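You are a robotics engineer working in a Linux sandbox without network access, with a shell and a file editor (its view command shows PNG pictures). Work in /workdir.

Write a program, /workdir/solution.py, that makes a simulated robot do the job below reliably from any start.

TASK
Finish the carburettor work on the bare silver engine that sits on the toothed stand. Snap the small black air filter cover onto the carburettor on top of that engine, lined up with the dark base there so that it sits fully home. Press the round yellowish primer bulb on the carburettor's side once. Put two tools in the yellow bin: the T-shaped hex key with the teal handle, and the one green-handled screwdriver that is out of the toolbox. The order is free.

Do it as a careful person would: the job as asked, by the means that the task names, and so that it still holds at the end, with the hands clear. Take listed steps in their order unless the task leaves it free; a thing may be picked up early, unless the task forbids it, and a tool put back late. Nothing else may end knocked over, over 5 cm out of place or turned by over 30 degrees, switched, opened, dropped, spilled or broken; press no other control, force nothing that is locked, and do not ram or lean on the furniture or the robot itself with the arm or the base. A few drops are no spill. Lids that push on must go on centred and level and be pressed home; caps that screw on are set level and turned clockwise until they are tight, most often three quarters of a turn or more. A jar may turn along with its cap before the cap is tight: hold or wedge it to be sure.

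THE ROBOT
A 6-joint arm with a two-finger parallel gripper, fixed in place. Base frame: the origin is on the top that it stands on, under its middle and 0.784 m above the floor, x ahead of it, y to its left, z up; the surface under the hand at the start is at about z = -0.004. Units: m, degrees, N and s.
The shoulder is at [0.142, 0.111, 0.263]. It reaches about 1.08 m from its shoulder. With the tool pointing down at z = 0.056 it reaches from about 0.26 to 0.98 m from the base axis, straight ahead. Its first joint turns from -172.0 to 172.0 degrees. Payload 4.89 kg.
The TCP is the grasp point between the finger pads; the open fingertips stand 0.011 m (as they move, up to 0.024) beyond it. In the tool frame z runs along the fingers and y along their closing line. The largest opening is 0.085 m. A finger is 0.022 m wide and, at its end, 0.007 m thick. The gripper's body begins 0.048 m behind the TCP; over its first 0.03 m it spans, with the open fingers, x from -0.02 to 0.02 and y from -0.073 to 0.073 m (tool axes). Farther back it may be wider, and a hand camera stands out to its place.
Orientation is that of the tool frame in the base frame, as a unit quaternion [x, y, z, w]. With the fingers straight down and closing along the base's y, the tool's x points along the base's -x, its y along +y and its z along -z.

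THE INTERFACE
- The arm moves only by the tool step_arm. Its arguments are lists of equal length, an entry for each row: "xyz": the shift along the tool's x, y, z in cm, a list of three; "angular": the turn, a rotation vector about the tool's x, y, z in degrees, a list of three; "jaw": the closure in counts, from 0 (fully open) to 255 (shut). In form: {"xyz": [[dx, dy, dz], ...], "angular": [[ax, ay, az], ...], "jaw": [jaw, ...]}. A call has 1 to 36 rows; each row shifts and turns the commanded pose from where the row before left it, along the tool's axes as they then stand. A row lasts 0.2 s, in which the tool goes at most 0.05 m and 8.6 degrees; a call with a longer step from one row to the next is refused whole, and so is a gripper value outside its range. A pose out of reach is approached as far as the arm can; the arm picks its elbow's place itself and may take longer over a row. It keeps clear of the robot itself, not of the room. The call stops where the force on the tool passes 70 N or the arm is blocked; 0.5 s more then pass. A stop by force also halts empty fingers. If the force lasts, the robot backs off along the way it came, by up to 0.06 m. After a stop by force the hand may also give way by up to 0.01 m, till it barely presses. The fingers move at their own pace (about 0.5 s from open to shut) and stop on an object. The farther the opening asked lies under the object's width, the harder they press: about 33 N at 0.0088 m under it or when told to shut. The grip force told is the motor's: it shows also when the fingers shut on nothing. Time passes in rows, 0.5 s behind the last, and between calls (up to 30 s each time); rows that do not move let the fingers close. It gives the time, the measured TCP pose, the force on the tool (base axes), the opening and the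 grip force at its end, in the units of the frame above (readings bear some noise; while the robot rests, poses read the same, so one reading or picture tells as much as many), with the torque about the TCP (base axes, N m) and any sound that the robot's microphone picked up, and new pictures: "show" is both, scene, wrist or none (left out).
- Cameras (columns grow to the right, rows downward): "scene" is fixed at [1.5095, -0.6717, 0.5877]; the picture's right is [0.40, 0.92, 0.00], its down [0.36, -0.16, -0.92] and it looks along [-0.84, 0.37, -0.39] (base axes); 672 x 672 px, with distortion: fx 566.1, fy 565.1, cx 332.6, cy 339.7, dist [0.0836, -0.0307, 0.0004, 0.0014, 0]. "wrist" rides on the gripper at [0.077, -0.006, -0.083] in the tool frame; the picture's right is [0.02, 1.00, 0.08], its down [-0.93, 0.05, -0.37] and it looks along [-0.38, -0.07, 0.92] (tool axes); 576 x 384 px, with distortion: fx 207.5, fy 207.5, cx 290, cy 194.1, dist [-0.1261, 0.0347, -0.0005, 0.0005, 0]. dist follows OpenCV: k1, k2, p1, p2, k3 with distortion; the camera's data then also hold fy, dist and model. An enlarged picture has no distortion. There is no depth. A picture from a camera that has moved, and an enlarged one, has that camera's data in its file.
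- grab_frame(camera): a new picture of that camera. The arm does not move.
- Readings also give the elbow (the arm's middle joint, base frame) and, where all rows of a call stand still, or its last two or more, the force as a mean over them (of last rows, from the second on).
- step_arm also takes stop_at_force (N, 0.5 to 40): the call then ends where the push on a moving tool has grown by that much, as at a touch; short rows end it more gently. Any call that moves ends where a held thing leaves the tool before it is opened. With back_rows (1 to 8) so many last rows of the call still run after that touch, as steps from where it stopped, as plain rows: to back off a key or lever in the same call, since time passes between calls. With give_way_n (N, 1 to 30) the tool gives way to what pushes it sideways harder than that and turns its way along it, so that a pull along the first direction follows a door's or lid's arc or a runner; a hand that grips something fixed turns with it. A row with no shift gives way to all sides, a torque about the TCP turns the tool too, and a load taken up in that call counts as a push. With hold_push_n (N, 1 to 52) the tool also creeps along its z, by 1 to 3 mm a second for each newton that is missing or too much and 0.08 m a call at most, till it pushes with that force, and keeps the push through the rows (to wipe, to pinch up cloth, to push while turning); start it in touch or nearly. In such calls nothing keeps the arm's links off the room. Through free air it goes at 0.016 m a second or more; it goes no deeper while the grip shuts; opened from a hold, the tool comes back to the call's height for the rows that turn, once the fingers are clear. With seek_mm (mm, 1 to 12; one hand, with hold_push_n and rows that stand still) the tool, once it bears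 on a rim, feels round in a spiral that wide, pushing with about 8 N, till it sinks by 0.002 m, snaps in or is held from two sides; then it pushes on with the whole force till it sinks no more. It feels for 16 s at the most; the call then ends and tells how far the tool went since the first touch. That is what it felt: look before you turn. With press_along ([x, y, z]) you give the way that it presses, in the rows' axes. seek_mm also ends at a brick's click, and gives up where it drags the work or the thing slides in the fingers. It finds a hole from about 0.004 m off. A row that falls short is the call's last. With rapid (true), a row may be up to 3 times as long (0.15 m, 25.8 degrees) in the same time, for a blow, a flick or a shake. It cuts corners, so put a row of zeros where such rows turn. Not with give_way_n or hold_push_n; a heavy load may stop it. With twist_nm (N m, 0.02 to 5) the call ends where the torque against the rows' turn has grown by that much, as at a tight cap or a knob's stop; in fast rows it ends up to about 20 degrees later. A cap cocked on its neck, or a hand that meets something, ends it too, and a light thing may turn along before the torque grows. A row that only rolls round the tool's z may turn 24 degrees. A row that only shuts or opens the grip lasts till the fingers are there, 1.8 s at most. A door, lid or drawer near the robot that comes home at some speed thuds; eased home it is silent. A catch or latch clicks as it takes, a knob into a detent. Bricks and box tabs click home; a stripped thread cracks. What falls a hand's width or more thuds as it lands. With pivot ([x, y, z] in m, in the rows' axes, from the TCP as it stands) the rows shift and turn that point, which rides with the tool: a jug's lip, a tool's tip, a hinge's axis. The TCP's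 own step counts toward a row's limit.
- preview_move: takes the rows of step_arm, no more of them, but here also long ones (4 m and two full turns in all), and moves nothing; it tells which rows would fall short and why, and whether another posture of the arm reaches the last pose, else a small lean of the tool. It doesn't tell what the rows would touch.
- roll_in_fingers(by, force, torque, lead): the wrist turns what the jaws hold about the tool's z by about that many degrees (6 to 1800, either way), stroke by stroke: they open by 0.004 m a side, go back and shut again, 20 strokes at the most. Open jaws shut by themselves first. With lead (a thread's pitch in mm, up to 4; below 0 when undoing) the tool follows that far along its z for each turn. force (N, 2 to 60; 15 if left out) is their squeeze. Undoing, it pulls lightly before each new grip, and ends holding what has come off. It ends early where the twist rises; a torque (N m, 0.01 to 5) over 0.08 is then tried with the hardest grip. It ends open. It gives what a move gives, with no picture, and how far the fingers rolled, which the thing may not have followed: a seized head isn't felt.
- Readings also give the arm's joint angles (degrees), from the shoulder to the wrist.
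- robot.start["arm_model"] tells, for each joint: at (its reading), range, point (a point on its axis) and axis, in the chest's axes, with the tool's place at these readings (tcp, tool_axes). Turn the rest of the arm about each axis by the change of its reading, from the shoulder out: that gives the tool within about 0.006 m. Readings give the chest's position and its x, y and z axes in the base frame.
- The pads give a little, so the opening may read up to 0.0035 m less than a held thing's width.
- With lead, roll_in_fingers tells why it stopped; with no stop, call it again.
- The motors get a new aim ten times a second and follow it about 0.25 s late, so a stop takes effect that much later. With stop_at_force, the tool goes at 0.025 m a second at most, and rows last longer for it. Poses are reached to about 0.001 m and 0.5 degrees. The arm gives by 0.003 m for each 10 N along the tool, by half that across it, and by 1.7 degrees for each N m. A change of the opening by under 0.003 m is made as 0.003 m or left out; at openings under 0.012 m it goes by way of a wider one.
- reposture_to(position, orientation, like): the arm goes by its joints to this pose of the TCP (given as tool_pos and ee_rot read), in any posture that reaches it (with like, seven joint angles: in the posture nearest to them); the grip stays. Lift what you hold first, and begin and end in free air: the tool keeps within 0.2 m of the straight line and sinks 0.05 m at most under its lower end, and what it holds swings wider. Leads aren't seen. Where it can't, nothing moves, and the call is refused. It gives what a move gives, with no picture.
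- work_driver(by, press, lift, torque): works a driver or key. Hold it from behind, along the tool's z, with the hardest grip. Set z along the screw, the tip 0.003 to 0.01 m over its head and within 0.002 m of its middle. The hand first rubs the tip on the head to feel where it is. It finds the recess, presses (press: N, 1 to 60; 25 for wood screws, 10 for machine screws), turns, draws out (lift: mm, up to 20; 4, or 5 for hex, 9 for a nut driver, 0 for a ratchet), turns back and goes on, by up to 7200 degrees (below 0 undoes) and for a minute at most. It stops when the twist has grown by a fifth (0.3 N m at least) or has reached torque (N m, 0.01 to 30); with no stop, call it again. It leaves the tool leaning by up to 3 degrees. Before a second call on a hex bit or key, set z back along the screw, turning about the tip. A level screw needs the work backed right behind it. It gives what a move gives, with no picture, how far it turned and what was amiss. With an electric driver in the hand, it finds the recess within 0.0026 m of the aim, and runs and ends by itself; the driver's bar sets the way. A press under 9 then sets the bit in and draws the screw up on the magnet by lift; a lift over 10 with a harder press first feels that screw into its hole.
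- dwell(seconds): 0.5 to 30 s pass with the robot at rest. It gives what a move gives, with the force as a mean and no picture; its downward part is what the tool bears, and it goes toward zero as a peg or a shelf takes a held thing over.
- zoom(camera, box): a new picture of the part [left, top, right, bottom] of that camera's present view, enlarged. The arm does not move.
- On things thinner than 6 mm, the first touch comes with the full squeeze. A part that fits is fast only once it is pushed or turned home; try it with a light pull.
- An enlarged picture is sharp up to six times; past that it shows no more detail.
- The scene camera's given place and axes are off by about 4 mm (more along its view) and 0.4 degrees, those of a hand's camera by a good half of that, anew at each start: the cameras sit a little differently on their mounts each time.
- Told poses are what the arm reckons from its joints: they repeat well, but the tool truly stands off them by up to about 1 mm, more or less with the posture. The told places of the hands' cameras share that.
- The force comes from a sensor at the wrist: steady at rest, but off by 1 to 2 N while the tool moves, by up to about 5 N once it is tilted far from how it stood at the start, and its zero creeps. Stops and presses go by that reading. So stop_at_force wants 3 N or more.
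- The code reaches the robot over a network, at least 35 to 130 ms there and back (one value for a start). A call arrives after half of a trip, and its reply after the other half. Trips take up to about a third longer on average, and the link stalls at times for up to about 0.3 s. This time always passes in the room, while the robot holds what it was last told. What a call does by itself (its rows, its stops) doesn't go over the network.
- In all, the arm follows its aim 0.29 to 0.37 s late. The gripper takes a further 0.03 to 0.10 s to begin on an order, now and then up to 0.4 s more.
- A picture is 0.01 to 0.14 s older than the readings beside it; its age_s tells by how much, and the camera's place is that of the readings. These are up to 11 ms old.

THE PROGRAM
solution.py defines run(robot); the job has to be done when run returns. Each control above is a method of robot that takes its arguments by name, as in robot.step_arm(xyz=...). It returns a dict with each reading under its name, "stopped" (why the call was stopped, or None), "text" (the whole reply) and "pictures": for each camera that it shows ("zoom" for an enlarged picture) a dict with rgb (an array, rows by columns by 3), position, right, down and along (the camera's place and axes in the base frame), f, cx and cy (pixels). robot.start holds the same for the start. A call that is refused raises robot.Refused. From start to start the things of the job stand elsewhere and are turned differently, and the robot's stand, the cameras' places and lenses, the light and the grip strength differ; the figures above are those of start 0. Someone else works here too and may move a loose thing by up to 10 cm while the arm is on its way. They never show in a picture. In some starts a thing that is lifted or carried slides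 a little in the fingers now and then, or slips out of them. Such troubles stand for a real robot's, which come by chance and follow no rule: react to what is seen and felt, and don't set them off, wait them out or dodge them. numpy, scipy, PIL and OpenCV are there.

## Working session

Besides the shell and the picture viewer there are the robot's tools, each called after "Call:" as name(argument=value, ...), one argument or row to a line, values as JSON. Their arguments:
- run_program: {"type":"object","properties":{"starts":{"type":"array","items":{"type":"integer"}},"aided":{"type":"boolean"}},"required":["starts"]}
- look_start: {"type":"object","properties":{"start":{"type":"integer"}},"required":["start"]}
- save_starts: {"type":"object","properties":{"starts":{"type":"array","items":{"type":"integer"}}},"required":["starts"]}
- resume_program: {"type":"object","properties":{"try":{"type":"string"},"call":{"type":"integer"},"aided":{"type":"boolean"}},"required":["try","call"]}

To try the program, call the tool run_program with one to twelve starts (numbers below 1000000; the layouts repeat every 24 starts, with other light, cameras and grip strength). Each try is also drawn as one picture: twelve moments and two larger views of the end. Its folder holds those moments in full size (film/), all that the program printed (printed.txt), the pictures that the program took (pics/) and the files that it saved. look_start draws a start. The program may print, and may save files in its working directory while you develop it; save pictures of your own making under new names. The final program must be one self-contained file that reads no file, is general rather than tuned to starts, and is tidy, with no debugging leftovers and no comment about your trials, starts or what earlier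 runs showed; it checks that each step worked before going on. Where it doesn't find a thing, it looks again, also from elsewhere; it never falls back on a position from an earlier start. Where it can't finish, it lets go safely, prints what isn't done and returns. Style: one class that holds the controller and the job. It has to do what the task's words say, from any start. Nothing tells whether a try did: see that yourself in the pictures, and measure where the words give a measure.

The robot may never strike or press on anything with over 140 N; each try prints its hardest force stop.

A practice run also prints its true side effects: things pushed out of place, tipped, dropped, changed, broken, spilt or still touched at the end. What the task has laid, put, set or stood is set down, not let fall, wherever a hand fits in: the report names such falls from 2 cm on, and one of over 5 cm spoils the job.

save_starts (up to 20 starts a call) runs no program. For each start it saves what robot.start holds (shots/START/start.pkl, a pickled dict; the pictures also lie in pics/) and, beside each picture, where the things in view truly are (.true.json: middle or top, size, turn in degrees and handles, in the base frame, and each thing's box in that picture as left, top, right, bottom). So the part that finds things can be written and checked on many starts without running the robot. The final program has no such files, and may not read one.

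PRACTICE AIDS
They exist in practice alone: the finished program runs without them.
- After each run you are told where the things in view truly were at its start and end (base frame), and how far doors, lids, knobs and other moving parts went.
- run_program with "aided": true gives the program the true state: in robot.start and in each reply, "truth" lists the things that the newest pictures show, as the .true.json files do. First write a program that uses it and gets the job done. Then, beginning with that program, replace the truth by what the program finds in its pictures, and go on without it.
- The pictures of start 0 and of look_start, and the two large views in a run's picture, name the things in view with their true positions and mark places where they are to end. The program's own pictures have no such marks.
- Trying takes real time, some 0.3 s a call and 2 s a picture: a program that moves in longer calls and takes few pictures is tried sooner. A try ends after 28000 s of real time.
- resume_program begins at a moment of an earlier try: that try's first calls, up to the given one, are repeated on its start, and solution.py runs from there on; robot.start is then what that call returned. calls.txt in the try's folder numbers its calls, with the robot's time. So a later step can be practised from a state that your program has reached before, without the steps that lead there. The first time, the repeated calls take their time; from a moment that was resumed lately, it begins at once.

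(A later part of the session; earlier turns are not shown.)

```bash
cd /workdir && cat src/f_job.py
```

```text
    # ------------------------------------------------------------ the job

    def get_bearings(self):
        while self.survey(self.bearing, 0.8):
            self.table += np.median([height for height in self.ground(self.pos, 0.4) if abs(height) < 0.03] or [0])
        self.bearing = heading(next(self.sightings(BASE), self.pos) - self.shoulder)
        while self.survey(self.bearing, 0.6):
            pass
        self.calibrate()
        self.feel_bench()

    def best_hold(self, kind, pose, goal, limit=np.inf):
        """The hold that is cheapest for a thing at a pose and for its goal together; None if all cost over the limit."""
        best = None
        for hold in self.holds(kind, pose, 150):
            if hold.cost < limit - 0.1 and (end := goal(hold)) and hold.cost + end[2] < limit:
                best, limit = hold, hold.cost + end[2]
        log("plan", kind.name, limit, best and (best.cost, -best.pos @ best.rot, best.rot[2]))
        self.map_obstacles()
        return best

    def pick_up(self, kind, goal):
        """Take a thing with a hold that suits its goal; what lies too awkwardly for that is drawn nearer first."""
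        for _ in range(4):
            if self.held:
                break
            pose = self.find(kind)
            if kind is COVER and self.upturned:
                self.turn_cover_over()
            elif hold := self.best_hold(kind, pose, goal):
                self.take(hold)
                self.lift(HOVER)
                if kind is COVER and self.width < hold.gripped - MM:  # it has slid, and its low sides leave little to hold
                    self.let_go()
            else:
                self.drag(kind)
        end = self.held and goal(self.held)
        if not end:
            raise RuntimeError(f"no way to bring the {kind.name} to its place")
        return end[:2]

    def fetch_bin(self, kind):
        """Draw the bin nearer if the hand cannot get down into it with a tool, however handy that lies."""
        if BIN.name not in self.known:
            self.find(BIN)
        handy = np.r_[self.shoulder + [0.5, 0, 0.15], np.pi / 2]
        if not self.held and not self.best_hold(kind, handy, self.berth, 1.5 if self.bin_home is None else 4):
            for other in (KEY, DRIVER, COVER):
                if other.name not in self.known:
                    self.find(other)
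            pose = self.find(BIN)
            if self.bin_home is None:
                self.bin_home = pose
            self.move_bin(*self.handy_places(BIN))
            self.find(BIN)

    def stow(self, kind):
        """Set a tool down in the bin."""
        self.fetch_bin(kind)
        pos, rot = self.pick_up(kind, self.berth)
        log("berth", (pos - self.poses[BIN.name][:3]) @ about_z(self.poses[BIN.name][3]), np.degrees(heading(rot[:, 0]) - self.poses[BIN.name][3]), rot[:, 2])
        self.travel(pos + (self.bin_size[2] + 0.02) * UP, rot)
        if self.check_bin() is None:
            self.find(BIN)
            raise RuntimeError("the bin is no longer where it was")
        self.put_down(pos)
        self.lift(self.bin_size[2] + 0.02)
        self.find(BIN)
        seen = self.locate(kind, self.poses[kind.name], 0.03)
        if seen is not None:
            self.note(kind, seen)
        if not self.over_bin(self.poses[kind.name]):
            raise RuntimeError(f"the {kind.name} does not lie in the bin")

    def bin_astray(self):
        pose = self.find(BIN)
        log("astray", pose - self.bin_home)
        return apart(pose, self.bin_home) > 0.03 or np.cos(pose[3] - self.bin_home[3]) < 0.95

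    def put_bin_back(self):
        if self.bin_home is not None and self.bin_astray():
            goals = self.bin_home + block((-0.012, 0, 0.012), (-0.012, 0, 0.012), [0], [0])
            self.move_bin(goals, 20 * apart(goals, self.bin_home), self.bin_home)
            if self.bin_astray():
                raise RuntimeError("the bin is not back in its place")
        self.bin_home = None

    def press_bulb(self):
        """Push the bulb in once with the side of the shut fingers."""
        base = self.poses[BASE.name]
        inward = -about_z(base[3])[:, 0]
        flip, lean = block((0, np.pi), np.radians(range(-40, 41, 4))).T
        rot = about_z(base[3]) @ hand_axes(flip, 0, lean)
        pos = placed(BULB_TIP, base) - 0.011 * inward - 0.016 * rot[..., 2]
        cost = abs(lean) + 0.02 * abs(self.joints(pos, rot)[:, 5] - self.joints(self.pos, self.rot)[5])
        cost += np.maximum(0.5 - self.joints(pos, rot)[:, 2], 0)
        for best in self.rank(pos - 0.008 * inward, rot, cost, self.body(0), 0.05 * UP)[0]:
            pos, rot = pos[best], rot[best]
            self.set_jaw(0)
            self.travel(pos - 0.008 * inward + 0.05 * UP, rot)
            if self.slide(pos - 0.008 * inward, step=0.005, settle=3, stop_at_force=5):
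                raise RuntimeError("the fingers met something beside the bulb")
            self.free_force, self.clicked = self.force, False
            self.slide(pos + (BULB_STROKE + 3.5 * MM) * inward, step=MM, settle=3)
            for _ in range(3):
                if not self.clicked:
                    self.slide(self.pos + MM * inward, settle=3)
            push = (self.free_force - self.force) @ inward
            log("bulb", self.clicked, push, (self.true_pos - pos) @ inward, lean[best])
            self.slide(pos - 0.008 * inward, step=0.004, settle=0)
            self.lift(0.05)
            if self.clicked or push > 3:
                return
        self.find(BASE)
        raise RuntimeError("the fingers did not get to the bulb")

    def seating(self, hold):
        """The tool pose that sets the held cover on its base, as position, axes and cost; or None."""
        pos, rot = self.hand_for(hold, self.poses[BASE.name] + SEAT)
        cost = np.maximum(0.5 - self.joints(pos, rot)[2:3], 0)
        for total in self.rank(pos[None] + 0.015 * UP, rot[None], cost, self.hand_balls(hold.opening), 0.025 * UP)[1]:
            return pos, rot, total
        return None

    def sight_cover(self, height=None):
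        """Correct the hold by where the cover's screw is seen; the cover is level, at a height if that is known."""
        pose = np.r_[self.true_pos + self.true_rot @ self.held.pos, heading(self.true_rot @ self.held.rot[:, 0])]
        pose[2] = pose[2] if height is None else height
        screw = placed(SCREW.place, pose)
        view = self.close_up(screw, 0.03)
        for guess in search_edges([view], SCREW.marks, screw, 0.018, 0.0003)[:1]:
            seen, merit = fit_edges([view], SCREW, lambda points, v: placed(points, np.r_[v, screw[2], pose[3]]), guess[:2], [1, 1], [0.4, 0.25])
            log("screw", (np.r_[seen, screw[2]] - screw) @ about_z(pose[3]) * 1000, merit)
            if merit > 0.6:
                self.held.pos = (pose[:3] + np.r_[seen - screw[:2], 0] - self.true_pos) @ self.true_rot

    def push_home(self, height, most):
        """Push the held cover down, with at most so much force, past its catch at this height of the tool."""
        for _ in range(20):
            if (self.force - self.free_force)[2] > (18 if self.snapped else most) or self.true_pos[2] < height - 0.01:
                break
            self.slide(self.pos - 2.5 * MM * UP, settle=2)
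            log("push", (self.true_pos[2] - height) * 1000, self.force - self.free_force, self.snapped)

    def turn_cover_over(self):
        """Bring the upturned cover to open bench and roll it over its wide end there, a quarter turn at a time."""
        spots, rough = self.open_spots()
        first, last = (hand_axes(np.pi / 2, pitch) for pitch in np.radians([55, -35]))
        for lean in (first, hand_axes(np.pi / 2), last):
            rot = about_z(spots[:, 3]) @ lean
            rough -= 20 * self.clearance(self.joints(spots[:, :3] + 0.01 * UP - 0.018 * rot[..., 2], rot), self.hand_balls(0.075))
        place = spots[np.argmin(rough + apart(spots, self.poses[COVER.name]))]
        holds = self.holds(COVER, self.poses[COVER.name], 1, place)
        if not holds:
            return self.drag(COVER)
        self.take(holds[0])
        self.held.source = place
        self.lift(HOVER)
        self.let_go()
        pose = self.find(COVER)

        def tips_at(height, lean):
            """The tool's pose with the middle of the fingertips at a height."""
            return placed([0, 0.008, height] - tip_reach(0.06) * lean[:, 2], pose), about_z(pose[3]) @ lean

        self.travel(*tips_at(HOVER, first))
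        for before, after in ((0.016, 0.032), (0.032, 0.009)):
            if self.slide(*tips_at(before, first), step=0.005, settle=2, stop_at_force=8):
                raise RuntimeError("the fingers met something over the cover")
            self.set_jaw(0)
            self.slide(*tips_at(0.05, first), settle=0)
            self.slide(*tips_at(0.05, last), settle=2)
            self.slide(*tips_at(after, last), step=0.003, settle=2, stop_at_force=4)
            log("quarter", self.width, self.true_pos - tips_at(after, last)[0], self.force)
            self.set_jaw(0.075)
        return self.lift(HOVER)

    def fit_cover(self):
        """Set the cover on its base and snap it home. Off centre it only comes to rest on the rim, without a sound."""
        base = self.poses[BASE.name]
        seen = self.locate(BASE, base, 0.02) if self.look_at(base, 0.15) else None
        base = self.find(BASE) if seen is None else seen
        self.note(BASE, base)
        pos, rot = self.pick_up(COVER, self.seating)
        self.travel(pos + 0.03 * UP, rot)
        self.sight_cover()
        for x, y, most in AIMS:
            pos = self.hand_for(self.held, base + SEAT)[0] + about_z(base[3]) @ [x, y, 0] * MM
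            if not self.snapped:
                self.trim(pos + 0.008 * UP, rot)
            self.push_home(pos[2], most)
            if self.snapped:
                self.release()
                self.lift(HOVER)
                break
            self.sight_cover(base[2])
            self.slide(self.pos * FLAT + (self.true_pos[2] + 0.002) * UP, step=0.005)
            if not self.snapped:
                self.slide(self.pos + 0.008 * UP)
        if not self.snapped:
            raise RuntimeError("the cover has not snapped on")

    def let_go(self):
        """Set a held thing back where it was taken; if the way there is barred, on what is under it."""
        if self.held:
            pos, rot = self.hand_for(self.held, self.held.source)
            if self.route(pos + HOVER * UP, rot) is not None:
                self.travel(pos + HOVER * UP, rot)
            self.put_down(self.pos * FLAT + pos * UP, slack=np.inf)
            self.lift(HOVER)

    def back_off(self):
        self.lift(0.03)
        if self.pos[2] < self.table + 0.4:
            self.slide(self.retreat(self.pos, self.rot))

    def attempt(self, step):
        """Do a step, with new tries after a mishap. Tells whether it got done."""
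        for count in range(6):
            try:
                if count:
                    self.back_off()
                if count == 3:
                    self.let_go()
                step()
                return True
            except (RuntimeError, ValueError, cv2.error, self.robot.Refused) as mishap:
                log(__import__("traceback").format_exc() if not isinstance(mishap, RuntimeError) else "")
                print(f"Trying again: {mishap}.")
            except LookupError as missing:
                log(__import__("traceback").format_exc())
                print(f"Giving up for now: {missing}.")
                break
        if step != self.let_go:
            self.attempt(self.let_go)
        return False

    def run(self):
        steps = {"pressing the primer bulb": self.press_bulb,
                 "putting the hex key into the bin": lambda: self.stow(KEY),
                 "putting the screwdriver into the bin": lambda: self.stow(DRIVER),
                 "putting the bin back": self.put_bin_back,
                 "snapping the air filter cover on": self.fit_cover}
        for _ in range(2 if self.attempt(self.get_bearings) else 0):
            steps["putting the bin back"] = self.put_bin_back
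            steps = {name: step for name, step in steps.items() if not self.attempt(step)}
        self.attempt(self.back_off)
        for name in steps:
            print(f"Not done: {name}.")
```

```bash
cd /workdir && cat src/e_handle.py
```

```text
    # ------------------------------------------------------------ handling

    def holds(self, kind, pose, count, goal=None):
        """Ways to grip a thing at a pose that also reach a goal, the best first. A hold is the thing's frame in the tool's."""
        goal = pose if goal is None else goal
        if kind is BIN:
            x, y, z = self.bin_size / MM * [0.5, 0.5, 1] - [3, 3, 0]
            grips = [(side * x, share * y, 90, 4, 0.6 * abs(share), z - 26) for side, share in block((-1, 1), np.linspace(-0.7, 0.7, 5))]
            grips += [(share * x, -y, 0, 4, 0.3, 0.56 * z - 25) for share in (-0.4, 0, 0.4)]
            balls = np.c_[BIN.walls[::7] * self.bin_size / BIN.size, np.full(len(BIN.walls[::7]), 8)]
        else:
            grips, balls = [(*grip, 1 if kind is COVER else 2) for grip in kind.grips], kind.balls
        flip, pitch, roll = np.radians(block((0, 180), range(-60, 61, 6), range(-kind.cant, kind.cant + 1, 8))).T
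        slant = abs(np.sin(roll))
        self.map_obstacles(without=None if kind is BIN else kind)
        found = []
        for x, y, way, width, cost, height in grips:
            width, rot = width * MM, hand_axes(np.radians(way) + flip, pitch, roll)
            opening = width + (0.03 if kind is BIN else 0.014 if kind is COVER else 0.018)
            pad = block(np.linspace(-11, 11, 9), [0], np.linspace(-20, 0, 9)) * MM + tip_reach(width) * UP
            pad = pad @ rot.swapaxes(1, 2)
            touching = pad[..., 2:] < pad[..., 2:].min(1, keepdims=True) + 0.01
            pos = [x * MM, y * MM, 0] - (pad * touching).sum(1) / touching.sum(1)
            pos[:, 2] = height * MM - pad[..., 2].min(1) + slant * (width + SNUG) / 2
            rise = np.outer(slant * (opening - width - SNUG) / 2, UP)
            body = self.hand_balls(opening)
            bulky = body[body[:, 3] > 0.0075]
            aloft = ((pos + rise)[:, 2:] + rot[:, 2] @ bulky[:, :3].T - bulky[:, 3]).min(1) > 0.005
            aloft = np.flatnonzero(aloft & self.in_range(self.joints(placed(pos, goal) + HOVER * UP, about_z(goal[3]) @ rot)))
            best, totals = self.rank(placed(pos + rise, pose)[aloft], about_z(pose[3]) @ rot[aloft],
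                                     (cost + 1.2 * abs(pitch) + 3 * abs(roll))[aloft], body, HOVER * UP, least=-0.002, count=count)
            for i, total in zip(aloft[best], totals):
                fork = 0.003 + 0.023 * slant[i] if kind is BIN and slant[i] else 0  # shut fingers would tip the bin
                found.append(SimpleNamespace(kind=kind, pos=-pos[i] @ rot[i], rot=rot[i].T, balls=balls * MM, width=width,
                                             opening=opening, closing=fork, rise=rise[i], cost=total))
        self.map_obstacles(without=kind)
        return sorted(found, key=lambda hold: hold.cost)[:count]

    def presses(self, kind, pose, count):
        """Like holds, but with the edge of the shut fingertips only pressed on the thing's top."""
        yaw, pitch = np.radians(block(range(0, 360, 10), range(6, 61, 6))).T
        rot = hand_axes(yaw, pitch)
        pos = np.multiply(kind.top, MM) - rot @ [-0.011, 0, tip_reach(0)]
        self.map_obstacles(without=kind)
        best = self.rank(placed(pos, pose), about_z(pose[3]) @ rot, pitch, self.hand_balls(0), HOVER * UP, count=count)
        return [SimpleNamespace(kind=kind, pos=-pos[i] @ rot[i], rot=rot[i].T, balls=kind.balls * MM, opening=0, cost=total)
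                for i, total in zip(*best)]

    @staticmethod
    def hand_for(hold, pose):
        """The tool's position and axes that bring a held thing to a pose."""
        rot = about_z(pose[..., 3]) @ hold.rot.T
        return pose[..., :3] - rot @ hold.pos, rot

    def take(self, hold):
        """Grip a thing, after a last look from just over it."""
        kind = hold.kind
        pose = self.poses[kind.name]
        pos, rot = self.hand_for(hold, pose)
        self.map_obstacles()
        if self.clearance(self.joints(pos + HOVER * UP, rot)[None], self.body())[0] < 0.005:
            self.set_jaw(hold.opening)
        self.travel(pos + HOVER * UP, rot)
        seen = self.check_bin() if kind is BIN else self.locate(kind, pose, 0.02)
        if seen is None or apart(seen, pose) > 0.01 or np.cos(seen[3] - pose[3]) < 0.98:
            raise RuntimeError(f"the {kind.name} is no longer where it was")
        self.note(kind, seen)
        pos, rot = self.hand_for(hold, seen)
        self.opening = hold.opening
        self.slide(pos + HOVER * UP, rot, settle=2)
        if self.slide(pos + hold.rise, step=0.005, stop_at_force=6) and self.true_pos[2] > pos[2] + 0.005:
            self.barred.append(self.joints(pos, rot))
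            raise RuntimeError(f"the fingers met something over the {kind.name}")
        self.set_jaw(hold.width + SNUG + hold.closing)
        self.trim(pos, rot)
        self.set_jaw(hold.closing)
        self.rest()
        log("gripped", kind.name, self.width, self.force, self.reply["gripper_force"], self.true_pos - pos)
        if not max(0.3 * hold.width, hold.width - 0.008) < self.width < hold.width + hold.closing + 0.01:
            self.set_jaw(hold.opening)
            raise RuntimeError(f"the fingers missed the {kind.name}")
        self.held, hold.source, hold.gripped = hold, seen, self.width
        self.map_obstacles()

    def lift(self, height):
        """Rise by up to so much, as far as the arm reaches."""
        heights = np.linspace(0.005, height, 12)
        reached = self.joints(self.pos + heights[:, None] * UP, np.stack([self.rot] * len(heights)))[:, 2] > 0.2
        self.slide(self.pos + heights[reached].max(initial=0.005) * UP, settle=0)

    def put_down(self, pos, slack=0.012):
        """Lower the held thing to about pos until it is borne, and open the fingers."""
        hold = self.held
        if not self.slide(pos + 0.006 * UP, step=0.005, settle=2, stop_at_force=7) or self.true_pos[2] < pos[2] + slack:
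            self.press_on(-UP, 5, self.true_pos[2] - pos[2] + 0.008)
        log("put down", hold.kind.name, self.true_pos - pos, self.force)
        if self.true_pos[2] > pos[2] + slack:
            raise RuntimeError(f"the {hold.kind.name} met something on its way down")
        self.release()

    def release(self):
        hold, self.held = self.held, None
        rot = self.true_rot @ hold.rot
        self.note(hold.kind, np.r_[self.true_pos + self.true_rot @ hold.pos, heading(rot[:, 0])])
        self.slide(self.true_pos + 0.5 * MM * UP, settle=0)
        self.set_jaw(hold.opening if hold.kind is BIN else self.width + RELEASE)

    def berth(self, hold):
        """The best tool pose for setting a held tool on the bin's floor, as position, axes and cost; or None."""
        yaw, tip, roll = block(np.radians(range(0, 360, 10)), (0, -0.12, 0.12, -0.24, 0.24), (0, -0.15, 0.15)).T
        rot = about_z(yaw) @ turn(np.c_[roll, tip, 0 * tip]) @ hold.rot.T
        balls = self.body(hold.width + RELEASE, hold)
        centres, radii = balls[:, :3] @ rot.swapaxes(1, 2), balls[:, 3:]
        height = BIN.floor - (centres - radii)[..., 2].min(1)
        fall = height + rot[:, 2] @ (hold.pos + hold.rot @ np.r_[hold.kind.grips[0][:2], 8] * MM) - 0.008 - BIN.floor
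        under = (centres - radii)[..., 2:] + height[:, None, None] - 0.012
        inner = self.bin_size[:2] / 2 - 0.008
        low = np.where(under < self.bin_size[2] * np.array([1, 0.56]), radii - centres[..., :2], -1).max(1) - inner
        high = inner - np.where(under < self.bin_size[2], radii + centres[..., :2], -1).max(1)
        play = (high - low) / 2
        x, y, index = block(np.linspace(-1, 1, 5), np.linspace(-1, 1, 7), np.flatnonzero((fall < 0.015) & (play > 0).all(1))).T
        index, pose = index.astype(int), self.poses[BIN.name]
        pos = placed(np.c_[(low + play)[index] + np.c_[x, y] * np.maximum(play[index] - 0.006, 0), height[index]], pose)
        cost = (60 * fall + abs(roll) + abs(tip) + np.maximum(1 - play.min(1) / 0.008, 0))[index] + 0.1 * (x ** 2 + y ** 2)
        rot = about_z(pose[3]) @ rot[index]
        for best, total in zip(*self.rank(pos, rot, cost, balls, (self.bin_size[2] + 0.02) * UP, 0.01, -0.002)):
            return pos[best], rot[best], total
        return None

    def check_bin(self):
        """The bin's pose if its outline is still where it was, else None."""
        view, pose = self.picture(), self.poses[BIN.name]

        def place(points):
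            return placed(points * self.bin_size / BIN.size, pose)

        outline = project(view, place(visible_edges(BIN, view, place).mean(1)))
        off = ndimage.map_coordinates(yellow_depth(view, pose), outline.T[::-1], order=1)
        log("check bin", len(off), np.mean(abs(off) < 0.006), np.mean(abs(off) < 0.009))
        return pose if np.sum(abs(off) < 0.009) >= 0.6 * len(off) else None

    def plan_shift(self, kind, holds, goals, cost):
        """The cheapest way to slide a thing to one of some poses: a hold, and the tool's position at the end."""
        plans = []
        for hold in holds:
            start = self.hand_for(hold, self.poses[kind.name])[0]
            pos, rot = self.hand_for(hold, goals)
            reached = np.flatnonzero(self.in_range(self.joints(pos + HOVER * UP, rot)))
            pos, rot = pos[reached], rot[reached]
            for best, total in zip(*self.rank(pos, rot, cost[reached], self.body(hold.opening, hold), start - pos, 0.015, -0.002)):
                plans.append((total + hold.cost, hold, pos[best], rot[best]))
            if len(plans) == 6:
                break
        if not plans:
            raise RuntimeError(f"no way to slide the {kind.name}")
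        total, hold, pos, rot = min(plans, key=lambda plan: plan[0])
        log("shift", hold.kind.name, -hold.pos @ hold.rot, hold.cost, rot[:, 2], "by", pos - self.hand_for(hold, self.poses[hold.kind.name])[0], total)
        return hold, pos, rot

    def handy_places(self, kind):
        """Poses for a thing on free bench nearby where an upright hand can work over it, with their costs."""
        pose = self.poses[kind.name]
        length, way = block(np.arange(0.04, 0.35, 0.02), np.radians(range(0, 360, 10))).T
        moves = length[:, None] * about_z(way)[..., 0]
        covered = moves[:, None, :2] + self.known[kind.name][::9, :2]
        bench = np.vstack([scan.points[abs(scan.points[:, 2] - self.table) < 0.015] for scan in self.scans])
        bench = np.vstack([thinned(bench * FLAT, 0.04, 15), self.known[kind.name]])[:, :2]
        good = (Delaunay(bench).find_simplex(covered) >= 0).all(1)
        self.map_obstacles(without=kind)
        span = 0.05 if kind is BIN else 0.025
        pos = moves[:, None] + placed(block((-span, span), (-span, span), (0.05, 0.18)), pose)
        rot = hand_axes(heading(self.shoulder - pos).ravel()).reshape(*pos.shape, 3)
        free = np.minimum(self.clearance(self.joints(pos, rot), self.hand_balls(0.03)).min(1), 0.03)
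        cost = 4 * length - 15 * free
        for name in set(self.known) - {kind.name, *self.in_bin()}:
            cost += 8 * np.maximum(0.09 - cKDTree(self.known[name][:, :2]).query(covered)[0].min(1), 0)
        good &= free > 0
        return (pose + np.c_[moves, 0 * way])[good], cost[good]

    def move_bin(self, goals, cost, goal=None):
        """Take the bin by a wall and slide it to the cheapest of some poses."""
        hold, pos, rot = self.plan_shift(BIN, self.holds(BIN, self.poses[BIN.name], 60, goal), goals, cost)
        self.take(hold)
        self.slide(self.pos + 0.002 * UP, settle=0)
        self.slide(pos + 0.002 * UP, rot, step=0.012)
        self.slide(self.pos - 0.002 * UP)
        self.release()
        self.lift(HOVER)

    def drag(self, kind):
        """Slide a small thing to where it is easier to take, with the fingertips on its top."""
        goals, cost = self.handy_places(kind)
        hold, end, rot = self.plan_shift(kind, self.presses(kind, self.poses[kind.name], 30), goals, cost)
        start = self.hand_for(hold, self.poses[kind.name])[0]
        self.set_jaw(0)
        self.travel(start + HOVER * UP, rot)
        if not self.slide(start + 0.005 * UP, step=0.005, settle=2, stop_at_force=6) and self.press_on(-UP, 4, 0.032, MM):
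            log("drag from", self.true_pos - start, self.force)
            self.slide(self.pos + end - start, step=0.008)
            log("drag to", self.true_pos - end, self.force)
        self.lose(kind.name)
        self.lift(HOVER)
```

```bash
cd /workdir && cat src/c_motion.py
```

```text
class CarburettorJob:
    """Controller and job. A step that cannot be done raises RuntimeError."""

    def __init__(self, robot):
        self.robot = robot
        self.clicked = self.snapped = self.upturned = False
        self.read(robot.start)
        self.pos, self.rot = self.true_pos, self.true_rot
        self.free_force = self.force
        self.opening = 0.085
        self.table = 0.0
        self.held = None
        self.barred = []
        self.poses, self.known = {}, {}
        self.bin_size = self.bin_home = None
        self.room = self.explained = np.zeros((0, 3))
        self.tree = cKDTree(self.room)
        self.measure_arm(robot.start)
        self.set_up_cameras(robot.start["pictures"])

    # ------------------------------------------------------------ arm model

    def measure_arm(self, start):
        model = start["arm_model"]
        point, left = np.array(model["point"]), np.array(model["axis"][1])
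        self.shoulder = point[0] + start["chest position"]
        self.offsets = (point - point[0]) @ left
        flat = point - np.outer(self.offsets, left)
        self.upper, self.fore = np.linalg.norm(flat[3] - flat[1]), np.linalg.norm(flat[4] - flat[3])
        self.hand = point[5, 2] - model["tcp"][2]
        self.link = np.linalg.norm((point[6] - point[5])[:2])

    def joints(self, pos, rot):
        """Pan, lift, bend, pitch, swing and roll for tool poses; NaN where they are out of reach."""
        z = rot[..., 2]
        wrist = pos - self.hand * z - self.shoulder
        with np.errstate(invalid="ignore"):
            pan = heading(wrist) - np.arcsin(self.offsets[5] / np.hypot(wrist[..., 0], wrist[..., 1]))
            out = np.stack([np.cos(pan), np.sin(pan), 0 * pan], -1)
            left = np.cross(UP, out)
            link = unit(np.cross(z, left))
            end = wrist - self.link * link
            u, v = np.sum(end * out, -1), end[..., 2]
            bend = np.arccos((u * u + v * v - self.upper ** 2 - self.fore ** 2) / (2 * self.upper * self.fore))
        lift = np.arctan2(v, u) + np.arctan2(self.fore * np.sin(bend), self.upper + self.fore * np.cos(bend))
        pitch = np.arctan2(link[..., 2], np.sum(link * out, -1))
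        swing = np.arcsin(np.sum(z * left, -1))
        roll = np.arctan2(np.sum(rot[..., 1] * link, -1), -np.sum(rot[..., 0] * link, -1))
        return np.stack([pan, lift, bend, pitch, swing, roll], -1)

    def in_range(self, q):
        """Which postures lie well within the joints' ranges and away from those that went wrong."""
        pan, _, bend, _, _, roll = np.moveaxis(np.degrees(q), -1, 0)
        allowed = (pan > -145) & (pan < 70) & (bend > 14) & (bend < 156) & (abs(roll) < 168)
        for barred in self.barred:
            allowed &= np.linalg.norm((q - barred) * JOINT_SWEEP, axis=-1) > 0.02
        return allowed

    def posture(self, q):
        """Tool position and axes, elbow, forearm's end and the arm's left for joint values."""
        pan, lift, bend, pitch, swing, roll = np.moveaxis(q[..., None], -2, 0)
        out = np.concatenate([np.cos(pan), np.sin(pan), 0 * pan], -1)
        left = np.cross(UP, out)

        def raised(angle):
            return np.cos(angle) * out + np.sin(angle) * UP

        elbow = self.shoulder + self.upper * raised(lift)
        end = elbow + self.fore * raised(lift - bend)
        link = raised(pitch)
        z = np.cos(swing) * raised(pitch - np.pi / 2) + np.sin(swing) * left
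        x = -np.cos(roll) * link - np.sin(roll) * np.cross(z, link)
        pos = end + self.offsets[5] * left + self.link * link + self.hand * z
        return pos, np.stack([x, np.cross(z, x), z], -1), elbow, end, left

    def arm_balls(self, q):
        """Centres and radii of balls that cover the arm's links."""
        pos, rot, elbow, end, left = self.posture(q)
        upper, fore, wrist = (self.offsets[i] * left for i in (1, 3, 5))
        neck = pos - self.hand * rot[..., 2]
        housing = elbow + 0.05 * (self.shoulder - elbow)
        links = [((self.shoulder + elbow) / 2 + upper, housing + upper, 0.076, 6),
                 (housing + 0.7 * upper, housing + 1.33 * upper, 0.08, 4),
                 (elbow + fore, elbow + upper, 0.06, 5),
                 (elbow + fore, elbow + 0.14 * (end - elbow) + fore, 0.06, 3),
                 (elbow + fore, end + fore, 0.042, 16),
                 (end - 2 * fore, end + wrist, 0.056, 5),
                 (end + wrist, neck, 0.058, 3),
                 (neck, pos - 0.125 * rot[..., 2], 0.043, 6)]
        centres = np.concatenate([np.linspace(a, b, n, axis=-2) for a, b, _, n in links], -2)
        return centres, np.concatenate([[radius] * n for _, _, radius, n in links])

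    def hand_balls(self, opening):
        """Balls (x, y, z, radius in the tool frame) that cover the gripper and its camera."""
        half, tip = opening / 2 / MM, tip_reach(opening) / MM
        knuckle = np.interp(half, [0, 17, 43], [54, 59, 62]), np.interp(half, [0, 17, 43], [-68, -76, -90])
        side = [(x, half + 6, tip - back, 7) for x in (-5, 5) for back in (7, 19, 31)]
        side += [(0, half + 8, tip - 46, 15), (0, 22, -68, 21), (0, 22, -90, 22), (-41, 7, -95, 15), (-41, 7, -112, 15)]
        side += [(0, y, z, 8) for y, z in np.linspace((half + 24, tip - 50), knuckle, 6)]
        side += [(24, 14, -115, 15), (-24, 14, -115, 15)]
        side = np.array(side) * MM
        camera = self.eye - 0.018 * self.eye_axes[:, 2]
        return np.vstack([side, side * [1, -1, 1, 1], [*camera, 0.022], [0.052, 0, -0.118, 0.012]])

    def body(self, opening=None, hold=None):
        """Balls that cover the hand and what it holds."""
        hold = hold or self.held
        balls = self.hand_balls(self.width if opening is None else opening)
        if hold is None:
            return balls
        return np.vstack([balls, np.c_[hold.pos + hold.balls[:, :3] @ hold.rot.T, hold.balls[:, 3]]])

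    def gap(self, centres, radii):
        """Least free distance (up to 4 cm) between each set of balls and the obstacles."""
        distance = self.tree.query(centres, distance_upper_bound=0.04 + np.max(radii))[0]
        return np.minimum((distance - radii).min(-1), 0.04)

    def clearance(self, q, balls, passing=False):
        """Free distance round the arm and round balls that ride with the tool; -1 for postures that won't do."""
        result = np.full(q.shape[:-1], -1.0)
        ok = self.in_range(q) | passing
        pos, rot = self.posture(q[ok])[:2]
        hand = pos[:, None] + balls[:, :3] @ rot.swapaxes(1, 2)
        arm, radii = self.arm_balls(q[ok])
        over_table = (arm[..., 2] - radii).min(-1) - self.table
        off_mast = (apart(arm, MAST) - radii).min(-1) - 0.06
        off_column = (apart(hand, self.shoulder) - balls[:, 3]).min(-1) - 0.1
        result[ok] = np.min([self.gap(hand, balls[:, 3]), self.gap(arm, radii + 0.005), over_table, off_mast, off_column], axis=0)
        return result

    def rank(self, pos, rot, cost, balls, way, wanted=0.012, least=0.0, count=1):
        """The cheapest poses that are clear, also along a way from them: their indices and costs with crowding."""
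        way = np.broadcast_to(way, pos.shape)
        order = np.flatnonzero(self.in_range(self.joints(pos, rot)) & self.in_range(self.joints(pos + way, rot)))
        order = order[np.argsort(cost[order], kind="stable")]
        total = np.full(len(pos), np.inf)
        for first in range(0, len(order), 600):
            live = order[first:first + 600]
            if np.sum(total < cost[live[0]]) >= count:
                break
            free = np.full(len(live), wanted)
            for share in np.linspace(0, 1, 2 + int(np.linalg.norm(way[live], axis=1).max() / 0.025)):
                free = np.minimum(free, self.clearance(self.joints(pos[live] + share * way[live], rot[live]), balls))
                live, free = live[free > least], free[free > least]
            total[live] = cost[live] + (1 - free / wanted) ** 2
        best = np.argsort(total)[:min(count, np.isfinite(total).sum())]
        return best, total[best]

    # ------------------------------------------------------------ moving

    def read(self, reply):
        self.reply = reply
        self.true_pos = np.array(reply["tool_pos"])
        self.true_rot = Rotation.from_quat(reply["ee_rot"]).as_matrix()
        self.force = np.array(reply.get("mean force", reply["contact_force"]))
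        self.width = reply["width"]
        heard = str(reply.get("heard"))
        self.clicked |= "click" in heard
        if "snap" in heard or "pop" in heard:
            self.snapped = heard.rfind("snap") > heard.rfind("pop")

    def rows(self, poses):
        """The arguments of step_arm that lead from the commanded pose through these poses."""
        steps = list(zip([(self.pos, self.rot)] + poses, poses))
        jaw = int(np.clip(round(255 - self.opening / 0.085 * 255), 0, 255))
        return dict(xyz=[(100 * a[1].T @ (b[0] - a[0])).tolist() for a, b in steps],
                    angular=[Rotation.from_matrix(a[1].T @ b[1]).as_rotvec(degrees=True).tolist() for a, b in steps],
                    jaw=[jaw] * len(steps))

    def send(self, poses, **options):
        """Go through the poses, a row each. Returns why the arm stopped, or None."""
        for first in range(0, len(poses), 36):
            part = poses[first:first + 36]
            self.read(self.robot.step_arm(**self.rows(part), **options))
            astray = np.linalg.norm(self.true_pos - part[-1][0]) > 0.008 + 0.0004 * np.linalg.norm(self.force)
            stop = self.reply["stopped"] or astray and "the arm fell short"
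            if "leant on" in self.reply["text"] and part[-1][0][2] <= self.pos[2]:
                stop = "the arm touched something"
                self.barred.append(self.joints(self.true_pos, self.true_rot))
            self.pos, self.rot = (self.true_pos, self.true_rot) if stop else part[-1]
            if self.held and self.width < 0.3 * self.held.width:
                name, self.held = self.held.kind.name, None
                self.lose(name)
                raise RuntimeError(f"the {name} slipped out of the fingers")
            if stop:
                return stop
        return None

    def rest(self, rows=2):
        return self.send([(self.pos, self.rot)] * rows)

    def set_jaw(self, opening):
        self.opening = opening
        return self.rest(1)

    def slide(self, pos, rot=None, step=0.02, settle=1, **options):
        """Move the tool along a straight line."""
        twist = Rotation.from_matrix(self.rot.T @ (self.rot if rot is None else rot)).as_rotvec()
        count = int(np.ceil(max(np.linalg.norm(pos - self.pos) / step, np.linalg.norm(twist) / 0.1, 1)))
        shares = list(np.arange(1, count + 1) / count) + [1] * settle
        return self.send([(self.pos + s * (pos - self.pos), self.rot @ turn(s * twist)) for s in shares], **options)

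    def press_on(self, way, force, limit, step=1.5 * MM):
        """Edge along a way until it takes so much force. Tells whether it did before the limit."""
        for _ in range(int(limit / step) + 1):
            if (self.free_force - self.force) @ way > force:
                return True
            if self.slide(self.pos + step * way, settle=2):
                break
        return False

    def trim(self, pos, rot):
        """Go to a pose nearby and take out what the servos leave over."""
        self.slide(pos, rot, step=0.01, settle=3)
        for _ in range(2):
            if np.linalg.norm(pos - self.true_pos) > 0.4 * MM:
                self.slide(self.pos + pos - self.true_pos, settle=3)

    def retreat(self, pos, rot):
        """Where a short straight move from a pose leads, in the freest direction and upward if in doubt."""
        ways = unit(block((-1, 0, 1), (-1, 0, 1), (0.2, 1, 2.5)))
        places = pos + ways[:, None] * np.arange(0, 0.15, 0.02)[:, None]
        q = self.joints(places, np.broadcast_to(rot, (*places.shape, 3)))
        reached = q[..., 2] > 0.2
        free = self.clearance(np.nan_to_num(q), self.body(), passing=True) * reached
        best = np.argmax(np.minimum(free, 30 * free).sum(1) + 0.01 * ways[:, 2])
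        return np.vstack([pos, places[best, reached[best]]])[-1]

    def route(self, pos, rot):
        """A way through joint space to a pose: the most direct one that keeps clear, else the clearest; or None."""
        start, goal = self.joints(self.pos, self.rot), self.joints(pos, rot)
        if not self.in_range(goal):
            return None

        def hub(q, height, radius):
            place = self.posture(q)[0]
            out = (place - self.shoulder) * FLAT
            out *= np.clip(np.linalg.norm(out), 0.36, radius) / np.linalg.norm(out)
            upright = self.joints(self.shoulder * FLAT + out + max(height, place[2]) * UP, hand_axes(0))
            return np.r_[upright[:5], q[5]]

        ways = []
        for first, last in ((start, goal), [self.joints(self.retreat(*end), end[1]) for end in ((self.pos, self.rot), (pos, rot))]):
            ways.append([start, first, last, goal])
            for height, radius in ((0.25, 0.85), (0.35, 0.82), (0.4, 0.78), (0.4, 0.62), (0.5, 0.7), (0.5, 0.5)):
                a, b = hub(first, height, radius), hub(last, height, radius)
                ways += [[start, first, *via, last, goal] for via in ([a], [b], [a, b])]
        best = (-np.inf, None, 0)
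        for way in (way for way in ways if np.isfinite(way).all()):
            q = along_line(np.array(way) * JOINT_SWEEP, 0.012) / JOINT_SWEEP
            free = self.clearance(q, self.body(), passing=True)
            steps = np.arange(len(q))
            wanted = np.minimum.reduce([free[0] + 0.002 * steps, free[-1] + 0.002 * steps[::-1], 0.035 + 0 * steps])
            merit = (free - wanted).min()
            if merit > best[0]:
                best = (merit, q, (free - np.minimum(wanted, 0.003)).min())
            if merit > -0.002:
                break
        return best[1] if best[2] > -0.004 else None

    def travel(self, pos, rot):
        """Go to a pose round the obstacles."""
        q = self.route(pos, rot)
        if q is None:
            raise RuntimeError("no clear way for the arm")
        places, axes = self.posture(q)[:2]
        turns = Rotation.from_matrix(axes[:-1].swapaxes(1, 2) @ axes[1:]).magnitude()
        cost = np.r_[0, np.cumsum(np.maximum(np.linalg.norm(np.diff(places, axis=0), axis=1) / 0.045, turns / 0.135))]
        count = int(np.ceil(cost[-1])) + 2
        speed = np.minimum(np.minimum(np.arange(1, count + 1), np.arange(count, 0, -1)), 3)
        at = np.cumsum(speed) / speed.sum() * cost[-1]
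        poses = list(zip(*self.posture(np.stack([np.interp(at, cost, joint) for joint in q.T], -1))[:2]))
        stop = self.send(poses + 2 * poses[-1:])
        if stop:
            self.barred.append(q[-1])
            raise RuntimeError(f"stopped on the way: {stop}")
        self.free_force = self.force
```

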